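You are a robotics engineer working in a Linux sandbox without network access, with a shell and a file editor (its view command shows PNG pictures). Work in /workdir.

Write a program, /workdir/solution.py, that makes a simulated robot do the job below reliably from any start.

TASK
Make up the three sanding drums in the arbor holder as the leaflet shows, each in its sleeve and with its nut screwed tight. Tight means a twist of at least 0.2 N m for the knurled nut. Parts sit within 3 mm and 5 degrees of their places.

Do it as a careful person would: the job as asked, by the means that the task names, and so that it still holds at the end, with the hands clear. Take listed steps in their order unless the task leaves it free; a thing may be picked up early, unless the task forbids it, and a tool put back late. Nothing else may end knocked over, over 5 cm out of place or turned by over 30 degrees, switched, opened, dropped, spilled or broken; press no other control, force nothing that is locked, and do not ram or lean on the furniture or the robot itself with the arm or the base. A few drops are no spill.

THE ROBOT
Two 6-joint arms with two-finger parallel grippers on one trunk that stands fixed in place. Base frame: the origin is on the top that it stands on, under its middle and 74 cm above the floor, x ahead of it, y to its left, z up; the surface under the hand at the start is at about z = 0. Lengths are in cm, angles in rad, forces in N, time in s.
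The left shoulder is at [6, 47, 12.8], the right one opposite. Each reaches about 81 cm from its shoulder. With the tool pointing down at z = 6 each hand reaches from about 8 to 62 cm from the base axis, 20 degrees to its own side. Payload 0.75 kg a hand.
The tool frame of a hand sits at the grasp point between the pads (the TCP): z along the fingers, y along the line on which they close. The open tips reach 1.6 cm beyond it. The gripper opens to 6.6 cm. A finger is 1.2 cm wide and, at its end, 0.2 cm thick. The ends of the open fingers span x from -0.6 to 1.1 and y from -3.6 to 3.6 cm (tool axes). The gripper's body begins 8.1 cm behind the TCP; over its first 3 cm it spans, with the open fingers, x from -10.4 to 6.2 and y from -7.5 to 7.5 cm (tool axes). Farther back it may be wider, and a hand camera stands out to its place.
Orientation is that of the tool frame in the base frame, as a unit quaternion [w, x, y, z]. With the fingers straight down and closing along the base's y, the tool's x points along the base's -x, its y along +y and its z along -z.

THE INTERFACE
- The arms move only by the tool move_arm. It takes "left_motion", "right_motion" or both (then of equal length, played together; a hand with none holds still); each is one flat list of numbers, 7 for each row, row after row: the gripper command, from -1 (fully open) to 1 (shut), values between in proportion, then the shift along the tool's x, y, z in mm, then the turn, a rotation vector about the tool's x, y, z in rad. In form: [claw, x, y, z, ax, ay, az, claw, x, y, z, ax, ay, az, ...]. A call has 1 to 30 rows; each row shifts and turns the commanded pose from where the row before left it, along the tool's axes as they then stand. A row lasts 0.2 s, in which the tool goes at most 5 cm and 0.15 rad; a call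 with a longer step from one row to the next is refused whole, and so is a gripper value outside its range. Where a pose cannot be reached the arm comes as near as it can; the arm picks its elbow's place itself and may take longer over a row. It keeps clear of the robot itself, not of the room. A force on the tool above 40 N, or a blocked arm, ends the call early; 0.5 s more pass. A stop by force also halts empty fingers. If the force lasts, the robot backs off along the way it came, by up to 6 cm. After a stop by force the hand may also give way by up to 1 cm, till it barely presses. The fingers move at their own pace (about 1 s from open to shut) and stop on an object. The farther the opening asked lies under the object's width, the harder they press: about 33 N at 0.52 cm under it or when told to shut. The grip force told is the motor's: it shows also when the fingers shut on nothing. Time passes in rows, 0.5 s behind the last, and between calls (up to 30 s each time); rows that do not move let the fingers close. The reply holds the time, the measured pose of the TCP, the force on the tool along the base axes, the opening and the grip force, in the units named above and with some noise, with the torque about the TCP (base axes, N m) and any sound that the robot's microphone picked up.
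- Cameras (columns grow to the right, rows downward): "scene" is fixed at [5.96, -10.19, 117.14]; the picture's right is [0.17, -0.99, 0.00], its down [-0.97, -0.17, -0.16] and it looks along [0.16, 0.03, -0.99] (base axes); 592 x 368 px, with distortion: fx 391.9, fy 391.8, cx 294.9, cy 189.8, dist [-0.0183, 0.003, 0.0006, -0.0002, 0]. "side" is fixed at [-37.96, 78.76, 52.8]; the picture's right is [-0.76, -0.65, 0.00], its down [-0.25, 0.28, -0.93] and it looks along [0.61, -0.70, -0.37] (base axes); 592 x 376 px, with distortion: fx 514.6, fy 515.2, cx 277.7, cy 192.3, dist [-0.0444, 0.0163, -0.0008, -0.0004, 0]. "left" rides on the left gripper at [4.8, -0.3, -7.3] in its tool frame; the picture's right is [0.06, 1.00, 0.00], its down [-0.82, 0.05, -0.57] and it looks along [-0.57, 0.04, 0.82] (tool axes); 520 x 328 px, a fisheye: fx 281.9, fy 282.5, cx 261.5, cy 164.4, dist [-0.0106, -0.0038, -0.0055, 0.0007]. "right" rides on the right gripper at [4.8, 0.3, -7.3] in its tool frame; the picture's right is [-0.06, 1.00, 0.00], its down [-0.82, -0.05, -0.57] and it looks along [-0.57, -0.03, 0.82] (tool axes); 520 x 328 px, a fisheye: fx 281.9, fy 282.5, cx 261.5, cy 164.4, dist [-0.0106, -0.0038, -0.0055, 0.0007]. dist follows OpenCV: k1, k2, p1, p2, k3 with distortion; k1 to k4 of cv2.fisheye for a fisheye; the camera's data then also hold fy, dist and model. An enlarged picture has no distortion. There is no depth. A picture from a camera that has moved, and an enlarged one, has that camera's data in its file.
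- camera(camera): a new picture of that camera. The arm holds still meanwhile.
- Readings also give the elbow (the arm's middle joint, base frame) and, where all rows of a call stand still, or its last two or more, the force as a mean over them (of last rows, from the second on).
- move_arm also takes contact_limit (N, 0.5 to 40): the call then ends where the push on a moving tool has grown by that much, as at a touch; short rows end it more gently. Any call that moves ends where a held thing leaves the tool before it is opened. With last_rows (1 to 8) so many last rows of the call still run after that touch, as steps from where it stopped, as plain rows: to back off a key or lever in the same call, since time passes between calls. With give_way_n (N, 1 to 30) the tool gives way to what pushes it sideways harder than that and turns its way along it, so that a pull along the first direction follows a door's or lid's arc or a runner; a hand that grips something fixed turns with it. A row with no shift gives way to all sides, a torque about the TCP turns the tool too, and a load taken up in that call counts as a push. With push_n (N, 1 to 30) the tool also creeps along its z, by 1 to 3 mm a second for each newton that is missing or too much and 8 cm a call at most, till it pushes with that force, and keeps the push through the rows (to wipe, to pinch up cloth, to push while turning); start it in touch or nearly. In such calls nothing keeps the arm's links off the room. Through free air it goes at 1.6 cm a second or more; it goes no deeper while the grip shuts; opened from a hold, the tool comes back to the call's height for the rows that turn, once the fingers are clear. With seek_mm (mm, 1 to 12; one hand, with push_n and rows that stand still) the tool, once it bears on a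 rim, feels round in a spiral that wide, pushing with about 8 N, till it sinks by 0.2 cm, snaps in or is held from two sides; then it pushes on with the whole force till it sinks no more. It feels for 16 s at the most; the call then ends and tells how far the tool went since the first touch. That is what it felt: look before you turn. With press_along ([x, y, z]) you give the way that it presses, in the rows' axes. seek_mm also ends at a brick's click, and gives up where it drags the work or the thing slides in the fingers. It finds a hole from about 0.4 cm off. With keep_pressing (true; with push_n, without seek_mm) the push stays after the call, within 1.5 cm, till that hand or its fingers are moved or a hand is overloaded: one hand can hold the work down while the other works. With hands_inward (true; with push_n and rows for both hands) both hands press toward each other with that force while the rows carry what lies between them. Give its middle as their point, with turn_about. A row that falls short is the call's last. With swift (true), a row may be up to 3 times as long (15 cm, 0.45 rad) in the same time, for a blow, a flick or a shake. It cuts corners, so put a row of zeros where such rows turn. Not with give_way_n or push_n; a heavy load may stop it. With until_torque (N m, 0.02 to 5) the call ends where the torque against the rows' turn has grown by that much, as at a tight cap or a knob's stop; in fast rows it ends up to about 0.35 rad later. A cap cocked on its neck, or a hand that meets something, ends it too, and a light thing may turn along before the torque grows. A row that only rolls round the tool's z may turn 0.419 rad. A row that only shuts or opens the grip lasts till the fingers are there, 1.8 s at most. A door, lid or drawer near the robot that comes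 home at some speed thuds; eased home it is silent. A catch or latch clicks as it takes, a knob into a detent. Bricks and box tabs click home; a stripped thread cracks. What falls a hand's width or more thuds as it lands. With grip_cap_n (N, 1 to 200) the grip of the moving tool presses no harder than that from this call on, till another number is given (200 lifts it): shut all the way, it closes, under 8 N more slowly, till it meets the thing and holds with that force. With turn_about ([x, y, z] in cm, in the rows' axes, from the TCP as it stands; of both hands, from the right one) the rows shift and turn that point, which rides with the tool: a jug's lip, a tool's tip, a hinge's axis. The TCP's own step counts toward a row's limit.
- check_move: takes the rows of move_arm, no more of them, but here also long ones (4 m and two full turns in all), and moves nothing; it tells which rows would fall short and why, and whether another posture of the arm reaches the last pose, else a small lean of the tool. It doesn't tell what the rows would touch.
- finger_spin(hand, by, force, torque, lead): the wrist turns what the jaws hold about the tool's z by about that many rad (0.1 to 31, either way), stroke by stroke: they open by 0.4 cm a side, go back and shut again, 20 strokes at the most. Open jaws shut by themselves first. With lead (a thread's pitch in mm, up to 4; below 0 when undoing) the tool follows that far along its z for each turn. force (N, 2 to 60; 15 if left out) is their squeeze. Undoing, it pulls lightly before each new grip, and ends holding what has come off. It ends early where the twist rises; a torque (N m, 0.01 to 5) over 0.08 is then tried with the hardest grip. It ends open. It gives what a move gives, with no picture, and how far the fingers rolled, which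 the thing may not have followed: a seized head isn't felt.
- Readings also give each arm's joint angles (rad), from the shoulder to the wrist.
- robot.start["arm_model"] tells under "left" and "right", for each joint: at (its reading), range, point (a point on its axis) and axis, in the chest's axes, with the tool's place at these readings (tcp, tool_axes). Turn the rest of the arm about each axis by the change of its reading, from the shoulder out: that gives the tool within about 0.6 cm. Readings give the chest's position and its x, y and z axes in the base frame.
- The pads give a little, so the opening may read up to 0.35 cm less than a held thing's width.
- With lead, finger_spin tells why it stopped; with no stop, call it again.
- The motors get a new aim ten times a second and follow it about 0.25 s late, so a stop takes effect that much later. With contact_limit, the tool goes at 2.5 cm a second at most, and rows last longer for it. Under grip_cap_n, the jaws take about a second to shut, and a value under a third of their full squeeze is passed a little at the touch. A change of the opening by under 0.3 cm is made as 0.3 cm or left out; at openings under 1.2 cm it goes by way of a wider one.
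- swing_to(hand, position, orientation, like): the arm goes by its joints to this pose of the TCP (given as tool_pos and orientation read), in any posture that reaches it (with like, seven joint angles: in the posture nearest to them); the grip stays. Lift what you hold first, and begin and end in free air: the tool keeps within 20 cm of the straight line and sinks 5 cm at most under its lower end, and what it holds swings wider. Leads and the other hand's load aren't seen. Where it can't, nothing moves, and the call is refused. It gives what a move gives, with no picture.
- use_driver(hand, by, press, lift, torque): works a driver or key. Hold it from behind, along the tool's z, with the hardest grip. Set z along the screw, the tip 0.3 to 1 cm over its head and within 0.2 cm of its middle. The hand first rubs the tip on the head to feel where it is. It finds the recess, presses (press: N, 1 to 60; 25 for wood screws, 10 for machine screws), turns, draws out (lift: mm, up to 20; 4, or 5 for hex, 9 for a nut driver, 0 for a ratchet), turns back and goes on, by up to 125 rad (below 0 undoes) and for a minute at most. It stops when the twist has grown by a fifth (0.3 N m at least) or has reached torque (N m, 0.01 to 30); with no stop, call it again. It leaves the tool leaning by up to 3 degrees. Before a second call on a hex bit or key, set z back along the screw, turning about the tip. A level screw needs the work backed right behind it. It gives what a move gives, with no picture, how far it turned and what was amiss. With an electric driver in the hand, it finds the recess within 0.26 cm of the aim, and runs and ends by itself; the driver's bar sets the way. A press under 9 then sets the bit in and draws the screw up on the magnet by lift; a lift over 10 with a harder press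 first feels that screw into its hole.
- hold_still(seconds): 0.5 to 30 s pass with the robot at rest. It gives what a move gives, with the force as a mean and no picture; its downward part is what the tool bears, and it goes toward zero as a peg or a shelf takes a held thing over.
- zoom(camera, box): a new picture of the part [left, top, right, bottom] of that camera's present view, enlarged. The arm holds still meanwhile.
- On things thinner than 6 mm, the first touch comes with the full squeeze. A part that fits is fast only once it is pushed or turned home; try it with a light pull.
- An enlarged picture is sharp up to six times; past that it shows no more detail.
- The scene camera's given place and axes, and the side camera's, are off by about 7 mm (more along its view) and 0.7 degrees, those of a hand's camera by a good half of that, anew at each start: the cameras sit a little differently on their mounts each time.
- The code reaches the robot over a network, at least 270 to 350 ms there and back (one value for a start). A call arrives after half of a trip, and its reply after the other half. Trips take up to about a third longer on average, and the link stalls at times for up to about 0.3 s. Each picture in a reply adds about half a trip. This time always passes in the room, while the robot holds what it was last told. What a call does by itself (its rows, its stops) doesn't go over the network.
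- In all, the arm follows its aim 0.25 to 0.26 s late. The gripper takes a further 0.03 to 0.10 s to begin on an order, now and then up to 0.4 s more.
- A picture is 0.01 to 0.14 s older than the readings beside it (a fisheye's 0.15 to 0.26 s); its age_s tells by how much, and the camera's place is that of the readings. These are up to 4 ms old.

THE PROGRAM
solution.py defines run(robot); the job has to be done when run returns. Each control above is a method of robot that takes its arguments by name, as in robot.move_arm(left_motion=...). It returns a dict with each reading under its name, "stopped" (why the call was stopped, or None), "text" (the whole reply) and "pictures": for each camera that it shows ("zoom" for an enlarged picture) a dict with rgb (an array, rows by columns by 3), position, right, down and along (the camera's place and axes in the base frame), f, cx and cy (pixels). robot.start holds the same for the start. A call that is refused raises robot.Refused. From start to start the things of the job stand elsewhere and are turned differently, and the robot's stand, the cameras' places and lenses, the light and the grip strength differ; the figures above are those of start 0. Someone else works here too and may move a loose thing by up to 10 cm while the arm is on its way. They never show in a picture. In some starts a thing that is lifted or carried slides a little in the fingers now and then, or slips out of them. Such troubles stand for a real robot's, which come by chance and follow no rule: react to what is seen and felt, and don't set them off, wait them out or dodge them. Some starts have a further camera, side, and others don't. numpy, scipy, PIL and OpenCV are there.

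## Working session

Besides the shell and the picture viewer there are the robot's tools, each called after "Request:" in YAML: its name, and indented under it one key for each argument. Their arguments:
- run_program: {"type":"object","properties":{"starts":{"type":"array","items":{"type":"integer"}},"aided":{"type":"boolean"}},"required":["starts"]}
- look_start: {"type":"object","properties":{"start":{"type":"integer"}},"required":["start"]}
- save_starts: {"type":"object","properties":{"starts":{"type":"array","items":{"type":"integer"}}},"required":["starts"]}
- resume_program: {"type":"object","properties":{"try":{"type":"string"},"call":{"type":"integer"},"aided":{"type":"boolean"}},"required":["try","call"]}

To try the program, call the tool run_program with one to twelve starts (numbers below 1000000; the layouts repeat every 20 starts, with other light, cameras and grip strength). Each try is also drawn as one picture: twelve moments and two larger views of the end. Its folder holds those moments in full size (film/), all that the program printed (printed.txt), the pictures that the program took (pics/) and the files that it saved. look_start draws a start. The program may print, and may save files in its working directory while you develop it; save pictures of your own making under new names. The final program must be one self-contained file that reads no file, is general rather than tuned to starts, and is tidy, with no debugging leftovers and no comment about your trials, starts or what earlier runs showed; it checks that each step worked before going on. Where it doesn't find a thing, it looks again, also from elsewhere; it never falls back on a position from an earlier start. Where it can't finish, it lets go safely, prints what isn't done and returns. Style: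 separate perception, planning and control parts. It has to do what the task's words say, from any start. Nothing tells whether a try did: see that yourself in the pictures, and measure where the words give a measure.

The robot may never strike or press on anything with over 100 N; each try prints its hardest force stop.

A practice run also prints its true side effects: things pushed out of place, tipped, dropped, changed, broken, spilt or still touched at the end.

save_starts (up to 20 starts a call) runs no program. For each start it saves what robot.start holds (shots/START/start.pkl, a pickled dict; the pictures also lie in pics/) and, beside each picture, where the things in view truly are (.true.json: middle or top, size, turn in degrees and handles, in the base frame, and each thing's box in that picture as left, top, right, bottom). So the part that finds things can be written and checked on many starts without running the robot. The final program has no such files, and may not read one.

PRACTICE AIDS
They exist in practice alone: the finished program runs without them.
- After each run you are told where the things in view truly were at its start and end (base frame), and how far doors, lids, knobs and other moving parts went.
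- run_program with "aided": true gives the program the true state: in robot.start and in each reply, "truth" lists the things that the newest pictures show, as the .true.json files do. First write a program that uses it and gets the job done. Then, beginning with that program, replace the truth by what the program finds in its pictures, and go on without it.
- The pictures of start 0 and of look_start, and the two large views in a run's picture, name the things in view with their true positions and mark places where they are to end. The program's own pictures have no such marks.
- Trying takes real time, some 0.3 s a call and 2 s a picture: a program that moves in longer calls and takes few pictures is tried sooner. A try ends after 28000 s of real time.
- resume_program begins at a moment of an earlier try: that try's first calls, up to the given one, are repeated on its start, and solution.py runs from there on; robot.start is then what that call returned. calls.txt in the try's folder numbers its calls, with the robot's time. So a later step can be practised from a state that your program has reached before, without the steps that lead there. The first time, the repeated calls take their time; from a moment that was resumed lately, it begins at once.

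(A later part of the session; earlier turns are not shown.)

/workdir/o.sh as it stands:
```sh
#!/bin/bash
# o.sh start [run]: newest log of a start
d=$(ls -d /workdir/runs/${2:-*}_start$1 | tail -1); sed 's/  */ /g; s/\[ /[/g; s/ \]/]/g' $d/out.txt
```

```bash
cd /workdir && ls && ./o.sh 53 034 | tail -60 | cut -c1-220
```

```text
build.py
cases
dev
mont.py
o.sh
pics
runs
shots
solution.py
src
src_028
src_030
src_034
src_old1
src_old2
start0
sum.sh
[953 1547s] sight nut <[18.36 -35.29 0.01] tilt 0.2 yaw -0> moved [0.03 0. 0.03] 182 227
[954 1550s] settle 1 [0.67 0.9 2.14]
[955 1550s] sight nut <[18.37 -35.31 -0.04] tilt 0.2 yaw -0> moved [0.01 -0.02 -0.05] 196 228
[956 1552s] TROUBLE the right arm was stopped
[959 1559s] ===== nut medium right 0.000 4.732
[959 1559s] way 1 0.000
[962 1564s] sight nut <[18.35 -35.3 -0.04] tilt 0.3 yaw -0> moved [-0.01 0.01 0.] 182 227
[964 1568s] settle 2 [0.69 0.58 -0.56]
[965 1568s] sight nut <[18.33 -35.28 -0.05] tilt 0.3 yaw -0> moved [-0.03 0.02 -0.02] 199 228
[966 1570s] TROUBLE the right arm was stopped
[969 1576s] ===== nut medium right 0.000 5.332
[969 1576s] way 1 0.000
[972 1582s] sight nut <[18.35 -35.3 -0.04] tilt 0.3 yaw -0> moved [0.02 -0.02 0.01] 183 228
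[975 1587s] settle 3 [-0.07 0.62 -0.49]
[976 1587s] sight nut <[18.36 -35.27 -0.02] tilt 0.3 yaw -0> moved [0. 0.03 0.02] 196 228
[977 1589s] TROUBLE the right arm was stopped
[980 1596s] ===== nut medium right 0.000 5.937
[980 1596s] way 1 0.000
[983 1601s] sight nut <[18.37 -35.3 0.01] tilt 0.3 yaw -0> moved [0.01 -0.02 0.03] 183 227
[984 1604s] settle 1 [0.67 0.48 1.17]
[985 1604s] sight nut <[18.35 -35.28 0.01] tilt 0.3 yaw -0> moved [-0.02 0.01 0.] 198 228
[986 1606s] TROUBLE the right arm was stopped
[989 1612s] ===== nut medium right 0.000 6.522
[989 1612s] way 1 0.000
[992 1618s] sight nut <[18.34 -35.31 -0.04] tilt 0.4 yaw -0> moved [-0.01 -0.03 -0.06] 182 227
[994 1622s] settle 2 [0.59 0.32 0.12]
[995 1622s] sight nut <[18.36 -35.32 -0.02] tilt 0.4 yaw -0> moved [0.02 -0.01 0.02] 198 228
[996 1624s] TROUBLE the right arm was stopped
[999 1630s] ===== nut medium right 0.000 7.136
[999 1630s] way 1 0.000
[1002 1636s] sight nut <[18.35 -35.31 -0.03] tilt 0.4 yaw -0> moved [-0.01 0.01 -0.01] 183 228
[1003 1638s] settle 1 [0.54 1.27 0.52]
[1004 1638s] sight nut <[18.33 -35.27 -0.04] tilt 0.4 yaw -0> moved [-0.02 0.04 -0.01] 198 228
[1005 1641s] TROUBLE the right arm was stopped
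[1008 1647s] ===== nut medium right 0.000 7.737
[1008 1647s] way 1 0.000
[1011 1653s] sight nut <[18.35 -35.29 0.01] tilt 0.5 yaw -0> moved [0.02 -0.02 0.04] 180 227
[1013 1656s] settle 2 [0.27 -0.22 -1.06]
[1014 1656s] sight nut <[18.36 -35.3 -0.01] tilt 0.5 yaw -0> moved [0.01 -0.01 -0.01] 196 228
[1015 1659s] TROUBLE the right arm was stopped
[1018 1665s] ===== nut medium right 0.000 8.332
[1018 1665s] way 1 0.000
[1021 1670s] sight nut <[18.35 -35.31 -0.04] tilt 0.5 yaw -0> moved [-0.01 -0.01 -0.03] 186 228
[1023 1674s] settle 2 [0.42 -0.49 -0.3]
[1024 1674s] sight nut <[18.37 -35.32 -0.02] tilt 0.5 yaw -0> moved [0.02 -0.01 0.02] 195 228
[1025 1676s] TROUBLE the right arm was stopped
[1028 1683s] ===== nut medium right 0.000 8.936
[1028 1683s] way 1 0.000
[1031 1688s] sight nut <[18.36 -35.31 -0.05] tilt 0.6 yaw -0> moved [-0.01 0.01 -0.03] 185 227
[1033 1692s] settle 2 [0.28 -0.13 -0.36]
[1034 1692s] sight nut <[18.34 -35.3 -0.06] tilt 0.6 yaw -0> moved [-0.02 0. -0.02] 196 227
[1035 1694s] TROUBLE the right arm was stopped
[1038 1700s] ===== nut medium right 0.000 9.540
[1038 1700s] way 1 0.000
[1041 1706s] sight nut <[18.36 -35.3 -0.07] tilt 0.6 yaw -0> moved [0.01 0. -0.01] 185 227
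[1042 1708s] settle 1 [0.8 0.5 2.03]
[1043 1708s] sight nut <[18.34 -35.3 -0.05] tilt 0.6 yaw -0> moved [-0.01 -0. 0.02] 199 228
[1044 1711s] TROUBLE the right arm was stopped
[1047 1717s] way 1 0.000
[1049 1722s] END real 1825.913 cpu 180.042
```

```bash
cd /workdir && wc -l src/*.py && cat src/h_job.py
```

```text
   132 src/a_base.py
   382 src/b_shapes.py
   330 src/c_vision.py
   143 src/d_arm.py
   210 src/e_survey.py
   355 src/f_plan.py
   249 src/g_hand.py
   564 src/h_job.py
  2365 total
# ======================================================================================
# Control: looking for things
# ======================================================================================

class Lookout:
    """Takes the pictures that show what stands on the table."""

    def __init__(self, robot, bench, hands):
        self.robot, self.bench, self.hands = robot, bench, hands
        self.correction, self.first_tiles = 0.0, []

    def overhead(self, box=None):
        """A picture of the scene camera, whole or enlarged."""
        if box is None:
            picture = Picture(self.robot.camera(camera='scene')['pictures']['scene'])
        else:
            picture = Picture(self.robot.zoom(camera='scene', box=box)['pictures']['zoom'])
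        picture.pose = picture.given.raised(self.correction)
        return picture

    def tiles(self):
        return [self.overhead(box) for box in tile_boxes(self.overhead())]

    def measure(self, scene, block, guess, height_doubt):
        """The pose of a block that was roughly found, or None if it isn't there."""
        if guess is None:
            return None
        picture = self.overhead(scene.box_round(guess.outer(block_points(block.low, block.high)), 15))
        fit = locate_block(picture, block, guess, height_doubt)
        trace('block', fit.pose, fit.found, fit.expected)
        draw('block', picture, [(block, fit.pose)])
        return fit.pose if fit.support > 0.4 else None

    def survey(self):
        """Finds the holder, which also tells the height of the table, then all else."""
        scene = self.overhead()
        holder = self.measure(scene, HOLDER, find_furniture(scene)[0], 2.0)
        if holder is None:
            raise Trouble('the holder does not show')
        self.correction -= holder.p[2]
        scene.pose = scene.given.raised(self.correction)
        _, rack, leaflet = find_furniture(scene)
        rack = self.measure(scene, RACK, rack, 0.01)
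        if rack is None or leaflet is None:
            raise Trouble('the rack or the leaflet does not show')
        self.bench.furnish(holder.raised(-holder.p[2]), rack, leaflet)
        self.first_tiles = self.tiles()
        note_standing([sighting for tile in self.first_tiles for sighting in standing_sightings(tile, self.bench)],
                      self.bench)

    def visit(self, target, count):
        """Takes the nearer hand that can to so many views of a place, and yields it at each."""
        for hand in sorted(self.hands, key=lambda hand: np.linalg.norm(hand.linkage.shoulder - target)):
            postures = hand.planner.lookouts(target, count)
            for posture in postures:
                make_way(self.hands, hand)
                hand.set_fingers(FULL_GAP)
                hand.travel_by_joints(posture)
                yield hand
            if postures:
                return

    def inspect(self, target):
        """The (certainty, part, pose) of missing parts that seem to be at a place, in a berth or anyhow."""
        pictures, top = [], max(4.0, *self.bench.levels(target))
        for hand in self.visit(target, 3):
            sightings = berthed_sightings(hand.look_round(target, 7, 8), self.bench)
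            if sightings:
                return sightings
            pictures.append(hand.look_round(target, 6, top))
        return loose_sightings(pictures, target, self.bench)

    def sweep(self):
        """Looks all over the table for missing parts that stand upright; then again, also from aside."""
        for count in (1, 2):
            for target in all_places(self.bench):
                for hand in self.visit(target, count):
                    picture = hand.look_round(target, 8, 4)
                    note_standing(standing_sightings(picture, self.bench), self.bench)
                    draw('sweep', picture, [(p.shape, p.pose) for p in self.bench.parts if p.pose])
                    if not self.bench.missing():
                        return
        raise Impasse(f'the {self.bench.missing()[0]} is nowhere to be seen')

    def search(self):
        """Finds a missing part with the hands' cameras, at the likely places first."""
        make_way(self.hands, None)
        best = (0.0, None, None)
        for target in likely_places(self.bench, changed_spots(self.first_tiles, self.tiles(), self.bench)):
            best = max([best, *self.inspect(target)], key=lambda sighting: sighting[0])
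            trace('inspected', target, *best)
            if best[0] > 0.6:
                break
        if best[0] > 0.48:
            self.bench.note(*best[1:])
        else:
            self.sweep()


def make_way(hands, worker):
    """Parks all hands but the one that is to work."""
    for hand in hands:
        if hand is not worker:
            hand.park()


# ======================================================================================
# Control: taking and fitting a part
# ======================================================================================

WRIST_REACH = 2.6


class Carry:
    """Takes one part with one hand and puts it in a berth."""

    AIM_OFFSETS = [UP * 0] * 2 + [rot_z(0.4 * math.pi * k) @ (0.22, 0, 0) for k in range(5)]

    def __init__(self, hand, part, grip):
        self.hand, self.planner, self.bench = hand, hand.planner, hand.bench
        self.part, self.grip = part, grip
        self.origin, self.origin_yaw = None, None
        self.turn_scores = np.zeros(len(SHANK_TURNS))

    def sight(self, reach):
        """Finds the part anew with the hand's camera; a fallen one, if the leaning hand has it in view."""
        part = self.part
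        picture = self.hand.look_at(part, reach + 0.5)
        if part.fallen:
            picture.screens += self.bench.blocks()
            if share_in_sight(picture, part.shape, part.pose) < 0.45:
                return
            fit = locate_fallen(picture, part.shape, part.pose, reach)
        else:
            fit = locate_standing(picture, part.shape, part.pose, reach, 0.3)
        trace('sight', part, fit.pose, 'moved', fit.pose.p - part.pose.p, fit.found, fit.expected)
        draw('sight', picture, [(part.shape, fit.pose)])
        if fit.support < (0.3 if part.fallen else 0.5):
            part.lose(part.pose.outer(part.shape.middle))
            raise Trouble(f'the {part} is not where it was')
        self.bench.note(part, fit.pose)
        if part.fitted:
            raise Trouble(f'the {part} has slid home by itself')

    def pick(self):
        hand, part, grip = self.hand, self.part, self.grip
        yaw = self.planner.pickups(part, grip, part.pose)[0][1]
        rise = grip.headroom(part.shape, part.pose) + 2.5

        def grasp():
            return grip.tool(part.pose, yaw)

        for lookout in self.planner.lookouts(part.pose.outer(part.shape.middle), 1) if part.fallen else ():
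            hand.set_fingers(FULL_GAP)
            hand.travel_by_joints(lookout)
            self.sight(1.5)
        hand.travel(grasp().raised(max(rise + 1, 6.5 - grip.height)))
        hand.set_fingers(grip.opening(part))
        self.sight(2.0)
        hand.settle(grasp().raised(rise), grip.pad, 0.15, 0.5)
        self.sight(0.6)
        hand.glide(grasp().raised(0.3))
        hand.settle(grasp(), grip.pad, 0.1, 0.15)
        hand.shut(GRIP_FORCES[part.kind])
        trace('gap', hand.gap, 'width', grasp_width(part))
        if not self.holding():
            part.lose(part.pose.p)
            raise Trouble(f'the fingers missed the {part}')
        self.origin, self.origin_yaw = Berth(part.pose, self.bench.depth_of(part)), yaw
        stance = hand.pose.inverse() @ part.pose
        hand.load, hand.hold = part, Pose(stance.p * (1, 0, 1), rot_y(math.atan2(stance.R[0, 2], stance.R[2, 2])))
        hand.rise(max(3.0, self.origin.depth + 2.0))
        self.check_hold()

    def holding(self):
        return abs(self.hand.gap - grasp_width(self.part) + 0.1) < 0.45

    def check_hold(self):
        """Measures how the part sits in the fingers, and how an arbor's hexagon is turned."""
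        hand, part, views = self.hand, self.part, []
        if not self.holding():
            raise Trouble(f'the {part} has left the fingers')
        shape = Squashed(part.shape, (hand.gap + 0.075) / grasp_width(part)) if part.kind == 'drum' else part.shape
        for width, margin in ((1.0, 1.1), (3.0, 2.8)):
            picture = hand.look_at(part, margin, hand.pose @ hand.hold)
            fit = locate_held(picture, shape, picture.tool @ hand.hold, hand.hold.inner(FINGERTIPS)[2], width)
            views.append((certainty(picture, shape, fit, 0.4), picture, fit.pose))
            trace('hold', part, (picture.tool @ hand.hold).step_to(fit.pose) * [10, 10, 10, 57, 57, 57], fit.found, fit.expected, views[-1][0], 'gap', hand.gap)
            draw('hold', picture, [(shape, fit.pose)])
            if views[-1][0] > (0.78 if part.kind == 'arbor' else 0.66):
                break
        sureness, picture, pose = max(views, key=lambda view: view[0])
        if sureness < 0.45:
            raise Trouble(f'the {part} is not in the fingers as it should be')
        hand.hold = picture.tool.inverse() @ pose
        if part.kind == 'arbor' and pose.p[2] > HOLDER_TOP:
            self.turn_scores = 0.5 * self.turn_scores + shank_scores(picture, pose)
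            trace('   turn', math.degrees(SHANK_TURNS[self.turn_scores.argmax()]), self.turn_scores.max(), np.median(self.turn_scores))

    def tool_for(self, berth, yaw):
        """The tool's pose that puts the part in a berth, at a yaw or, for a hexagonal hole, near it."""
        if self.part.kind == 'arbor' and berth.size:
            yaw += wrap(berth.pose.yaw - yaw - SHANK_TURNS[self.turn_scores.argmax()], math.pi / 3)
        return turned_to(berth.pose, yaw) @ self.hand.hold.inverse()

    def lower(self, goal, depth, unloaded):
        """Lowers the part until it is seated, bears on something or has gone far against a drag.

        Until it has entered its berth it is steered; from then on, the berth guides it.
        """
        hand, tip = self.hand, self.hand.hold.p
        heights, dragged = [], 0.0
        for _ in range(60):
            miss = hand.miss(goal, tip)
            height, push = miss[2], hand.force[2] - unloaded
            trace('   lower', miss * 10 - (0, 0, depth * 10), 'F', hand.force)
            dragged += heights[-1] - height if heights and push > 4 else 0.0
            heights.append(height)
            stuck = len(heights) > 3 and heights[-4] - height < 0.08
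            astray = np.linalg.norm(miss[:2]) > 0.45
            if push > (3.2 if stuck or astray or height < 0.1 else 8.0) or dragged > 0.8 or height < -0.25:
                return
            here = goal.raised(height)
            guided = height < depth - 0.4
            step = 0.8 if guided and height > 1.0 and push < 4 else 0.25
            way = hand.joints(here.raised(-step)) - hand.joints(here)
            if not guided and push < 4:
                way += 0.6 * (hand.joints(here) - hand.q)
            hand.nudge(way)

    def line_up(self, berth, yaw):
        """Brings the part to just over its berth."""
        hand = self.hand
        hand.travel(self.tool_for(berth, yaw).raised(berth.depth + 2.0))
        self.check_hold()
        if berth.size:
            hand.sight_holder()
        goal = self.tool_for(berth, yaw)
        hand.settle(goal.raised(berth.depth + 1.6), hand.hold.p, 0.15, 0.4)
        hand.glide(goal.raised(berth.depth + 0.7))

    def push_home(self, berth, yaw):
        """Lowers the part into its berth, also if it slides in the fingers; gives the height that is left."""
        hand = self.hand
        unloaded = hand.force[2]
        for _ in range(4):
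            with suppress(Trouble):
                self.lower(self.tool_for(berth, yaw), berth.depth, unloaded)
            self.check_hold()
            left = berth.height_of(hand.pose @ hand.hold)
            trace('left', left)
            if not SEAT_PLAY < left < berth.depth - 0.3:
                break
        return left

    def put(self, berth, yaw):
        """Gets the part into its berth; a sleeve, at least so far that it slides on by its weight."""
        enough = berth.depth - 1.6 if self.part.kind == 'sleeve' and berth.size else SEAT_PLAY
        for offset in self.AIM_OFFSETS:
            aim = replace(berth, pose=berth.pose.shifted(offset))
            self.line_up(aim, yaw)
            left = self.push_home(aim, yaw)
            if left < enough:
                return
            trace('MISSED', left)
            draw('missed', self.hand.look_at(self.part, 2.5, self.hand.pose @ self.hand.hold), [])
            self.hand.rise(berth.depth + 2.5 - left)
        raise Trouble(f'the {self.part} does not go in')

    def release(self):
        hand, part = self.hand, self.part
        hand.relax()
        self.bench.note(part, hand.pose @ hand.hold)
        hand.load = hand.hold = None
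        hand.set_fingers(self.grip.opening(part))
        hand.rise(self.grip.headroom(part.shape, part.pose) + 3.5)

    def check_seat(self, berth):
        part = self.part
        picture = self.hand.look(np.r_[berth.pose.outer(part.shape.surface), part.pose.outer(part.shape.surface)],
                                 1.0, [part])
        fit = locate_in_berth(picture, part.shape, berth)
        trace('seated', part, berth.pose.step_to(fit.pose) * [10, 10, 10, 57, 57, 57], fit.found, fit.expected)
        draw('seated', picture, [(part.shape, fit.pose)])
        part.lose(berth.pose.p)
        if certainty(picture, part.shape, fit, 0.4) > 0.55 and shows_its_colour(picture, part, fit.pose):
            self.bench.note(part, fit.pose)
        if not part.fitted:
            raise Trouble(f'the {part} is not on its seat')

    def deliver(self, berth, yaw):
        hand, part = self.hand, self.part
        turning = part.fallen
        self.put(berth, yaw)
        if part.kind == 'nut' and berth.size:
            hand.shut()
            hand.roll(WRIST_REACH - hand.aim[5])
        self.release()
        if berth.size:
            self.check_seat(berth)
        elif turning:
            part.lose(berth.pose.p)
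        else:
            part.pose = berth.pose
            self.sight(0.8)

    def give_back(self):
        """Takes the part back to where it stood, however it now sits in the fingers."""
        hand, origin = self.hand, self.origin
        self.part.pose = hand.pose @ hand.hold
        hand.relax()
        hand.rise(self.bench.depth_of(self.part) + 2.0)
        goal = self.tool_for(origin, self.origin_yaw)
        hand.travel(goal.raised(origin.depth + 3.0))
        hand.glide(goal.raised(origin.depth + 2.0))
        self.lower(goal, origin.depth, hand.force[2])

    def abandon(self):
        """After a mishap, sets down a part that is still held: where it stood, or else on the spot."""
        hand, part = self.hand, self.part
        part.mishaps.append((hand.side, self.grip))
        if hand.load is None:
            return
        draw('trouble', hand.glance(), [])
        if self.holding():
            try:
                self.give_back()
            except Trouble:
                with suppress(Trouble):
                    self.lower(hand.pose.raised(-(hand.pose @ hand.hold).p[2]), 0.0, hand.force[2])
        part.lose((hand.pose @ hand.hold).p, self.origin.pose.outer(part.shape.middle))


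class Screwing:
    """Runs a nut down its thread by strokes of the wrist, and tightens it."""

    OPENING = 4.4
    SNUG, SEATED, ENOUGH, AMPLE = 0.11, 0.14, 0.21, 0.28    # twists, N m
    WRENCHINGS = ((0.6, 0.0, 0.2), (1.0, 0.15, 0.12))       # sideways push (cm), its bearing, step of the turn

    def __init__(self, hand, nut, yaw):
        self.hand, self.nut, self.yaw = hand, nut, yaw
        self.seat, self.pad = hand.bench.seat('nut', nut.size), SCREWING_GRIP.pad
        self.idle_twists, self.heights, self.resisted = [], [], False

    def grasp(self, yaw):
        return SCREWING_GRIP.tool(Pose(self.nut.pose.p + UP * 0.08), yaw)

    def measure(self):
        """Finds the nut anew; gives its height over its seat."""
        hand, nut = self.hand, self.nut
        picture = hand.look_at(nut, 1.0)
        fit = locate_standing(picture, NUT, turned_to(nut.pose, 0), 0.25, 0.3, 0.02)
        trace('   nut', self.seat.inner(fit.pose.p) * 10, fit.pose.tilt, fit.support, 'tool', self.seat.inner(hand.pose.p) * 10, 'idle', hand.twist)
        draw('spun', picture, [(NUT, fit.pose)])
        if fit.support < 0.4 or not shows_its_colour(picture, nut, fit.pose):
            nut.lose(nut.pose.p)
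            raise Trouble('a nut does not show on its arbor')
        nut.pose = fit.pose
        return self.seat.inner(nut.pose.p)[2]

    def wind_back(self):
        """Turns the open hand back, and feels the friction of the wrist itself."""
        hand = self.hand
        hand.roll(-WRIST_REACH - 0.15 - hand.aim[5])
        hand.roll(0.15)
        self.idle_twists.append(hand.twist)

    def come_down(self):
        hand = self.hand
        hand.travel(self.grasp(self.yaw).raised(3.5))
        hand.set_fingers(self.OPENING)
        self.wind_back()
        self.measure()
        hand.settle(self.grasp(hand.pose.yaw).raised(2.0), self.pad, 0.17, 0.4)

    def take_hold(self):
        hand = self.hand
        hand.settle(self.grasp(hand.pose.yaw), self.pad, 0.17, 0.17)
        self.heights.append(self.measure())
        hand.shut()
        if abs(hand.gap - 2 * NUT.radius + 0.1) > 0.35:
            raise Trouble(f'the fingers missed the {self.nut}')

    def let_go(self):
        """Opens the fingers and turns back; a hand that has slid aside goes up first."""
        hand = self.hand
        slid = self.sliding()
        hand.set_fingers(self.OPENING)
        hand.relax()
        if slid or self.sliding():
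            hand.rise(3.5)
            self.come_down()
        else:
            self.wind_back()

    def sliding(self):
        return self.hand.adrift or abs(self.hand.pose.inner(self.nut.pose.p)[0] - self.pad[0]) > 0.55

    def turn(self, angle):
        """Turns the nut; gives the twist about its axis."""
        hand = self.hand
        hand.roll(angle)
        lever = (hand.pose.p - self.nut.pose.p) / 100
        twist = hand.twist - np.median(self.idle_twists) + np.cross(lever, hand.force)[2]
        trace('   roll', hand.q[5], 'twist', twist, 'F', hand.force, 'gap', hand.gap, hand.pose.inner(self.nut.pose.p))
        return 0.0 if hand.stopped else twist

    def stroke(self):
        """One turn of the wrist, fast while the nut sinks and is well above its seat; True if it resists."""
        hand, twists = self.hand, [0.0, 0.0]
        hand.lean(-0.15 * UP)
        sinking = not self.resisted and (len(self.heights) < 3 or self.heights[-1] < self.heights[-2] - 0.04)
        free_end = hand.aim[5] + sinking * (self.heights[-1] - 0.22) / THREAD_LEAD * 2 * math.pi
        while hand.aim[5] < WRIST_REACH - 0.1 and not self.sliding():
            step = 0.15 if twists[-1] > self.SNUG else np.clip(free_end - hand.aim[5], 0.3, 1.9)
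            twists.append(self.turn(min(step, WRIST_REACH - hand.aim[5])))
            if min(twists[-2:]) > self.SNUG:
                self.resisted = True
                return True
        return False

    def wrench(self, push, bearing, step):
        """Turns the seated nut hard; gives the twist that was reached.

        A sideways push keeps the arbor's hexagon from riding round in its hole.
        """
        hand, twists = self.hand, [0.0, 0.0]
        hand.lean(hand.pose.R @ rot_z(bearing) @ (0, push, 0) - 0.15 * UP)
        for _ in range(round(1.2 / step)):
            if min(twists[-2:]) < 0.33 and not self.sliding():
                twists.append(self.turn(step))
        return max(twists)

    def run(self):
        """Screws until the twist was ample twice, or enough in two of many tries."""
        self.come_down()
        seated, twists = False, []
        for count in range(26):
            self.take_hold()
            if seated:
                twist = self.wrench(*self.WRENCHINGS[count % 2])
                seated = max([twist, *twists]) > self.ENOUGH or twist > self.SEATED
                twists = sorted([*twists, twist]) if seated else twists
            else:
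                seated = self.stroke()
            if len(twists) >= 8 or (len(twists) >= 3 and twists[-2] > self.AMPLE):
                break
            self.let_go()
        self.hand.set_fingers(self.OPENING)
        self.hand.relax()
        self.hand.rise(4.5)
        trace('SCREWED', np.array(twists), np.array(self.heights[-3:]))
        if len(twists) < 2 or twists[-2] < self.ENOUGH or np.median(self.heights[-3:]) > 0.3:
            raise Trouble(f'the {self.nut} does not screw home')
        self.nut.tight = True


# ======================================================================================
# Control: the job
# ======================================================================================

class Job:
    """Works through the leaflet's steps, and picks up again after a mishap."""

    PATIENCE, MOST_STEPS = 14, 70

    def __init__(self, robot):
        self.bench = Bench()
        self.hands = {side: Hand(robot, side, self.bench) for side in SIDES}
        self.planners = {side: hand.planner for side, hand in self.hands.items()}
        self.lookout = Lookout(robot, self.bench, list(self.hands.values()))
        self.ready = False

    def prepare(self):
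        if not self.bench.furniture:
            for hand in self.hands.values():
                hand.fold()
            self.lookout.survey()
        for side in SIDES:
            self.worker(side).calibrate()
        feet = [hand.calibration.foot(hand.calibration.values).p for hand in self.hands.values()]
        self.bench.mast, self.ready = Pose(np.mean(feet, axis=0) * (1, 1, 0)), True

    def slack_nuts(self):
        """The fitted nuts that are not yet tight, those that gave the least trouble first."""
        return sorted((part for part in self.bench.parts if part.kind == 'nut' and part.fitted and not part.tight),
                      key=lambda nut: len(nut.mishaps))

    def undone(self):
        return ([f'the {size} {kind} is not fitted' for kind in KINDS for size in self.bench.lacking(kind)]
                + [f'the {nut} is not tight' for nut in self.slack_nuts()])

    def worker(self, side):
        make_way(self.hands.values(), self.hands[side])
        return self.hands[side]

    def carry_out(self, errand):
        trace('=====', errand.part, errand.berth.size or errand.berth.pose, errand.side, errand.grip.pitch, errand.cost)
        carry = Carry(self.worker(errand.side), errand.part, errand.grip)
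        try:
            carry.pick()
            carry.deliver(errand.berth, errand.yaw)
        except Trouble:
            carry.abandon()
            raise

    def tighten(self, nut):
        ways = [(cost + 0.6 * nut.mishaps.count(side), side, yaw) for side, planner in self.planners.items()
                for cost, yaw in planner.placings(nut, SCREWING_GRIP, self.bench.berth('nut', nut.size))]
        if not ways:
            raise Impasse(f'the {nut} is out of reach')
        _, side, yaw = min(ways)
        trace('===== tighten', nut, side)
        nut.mishaps.append(side)
        Screwing(self.worker(side), nut, yaw).run()

    def step(self):
        """Does what is due next."""
        bench, slack = self.bench, self.slack_nuts()
        lacking = [kind for kind in KINDS if bench.lacking(kind)]
        if not self.ready:
            self.prepare()
        elif bench.missing():
            self.lookout.search()
        elif slack and not (lacking and slack[0].mishaps):
            self.tighten(slack[0])
        else:
            self.carry_out(choose_errand(self.planners, bench, lacking[0]))

    def withdraw(self):
        for hand in self.hands.values():
            with suppress(Trouble):
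                hand.withdraw()

    def work(self):
        troubles = 0
        for _ in range(self.MOST_STEPS):
            if not self.undone():
                return
            try:
                self.step()
            except Trouble as trouble:
                trace('TROUBLE', trouble)
                troubles += 1
                self.withdraw()
                if troubles > self.PATIENCE:
                    raise Impasse(trouble) from trouble

    def finish(self):
        """Takes both hands clear of the work."""
        for hand in self.hands.values():
            with suppress(Trouble):
                hand.park()


def run(robot):
    job = Job(robot)
    try:
        job.work()
    except Impasse as impasse:
        print(f'Stopped: {impasse}.')
    job.finish()
    print('Not done: ' + ', '.join(job.undone()) if job.undone() else 'The three sanding drums are made up.')
```

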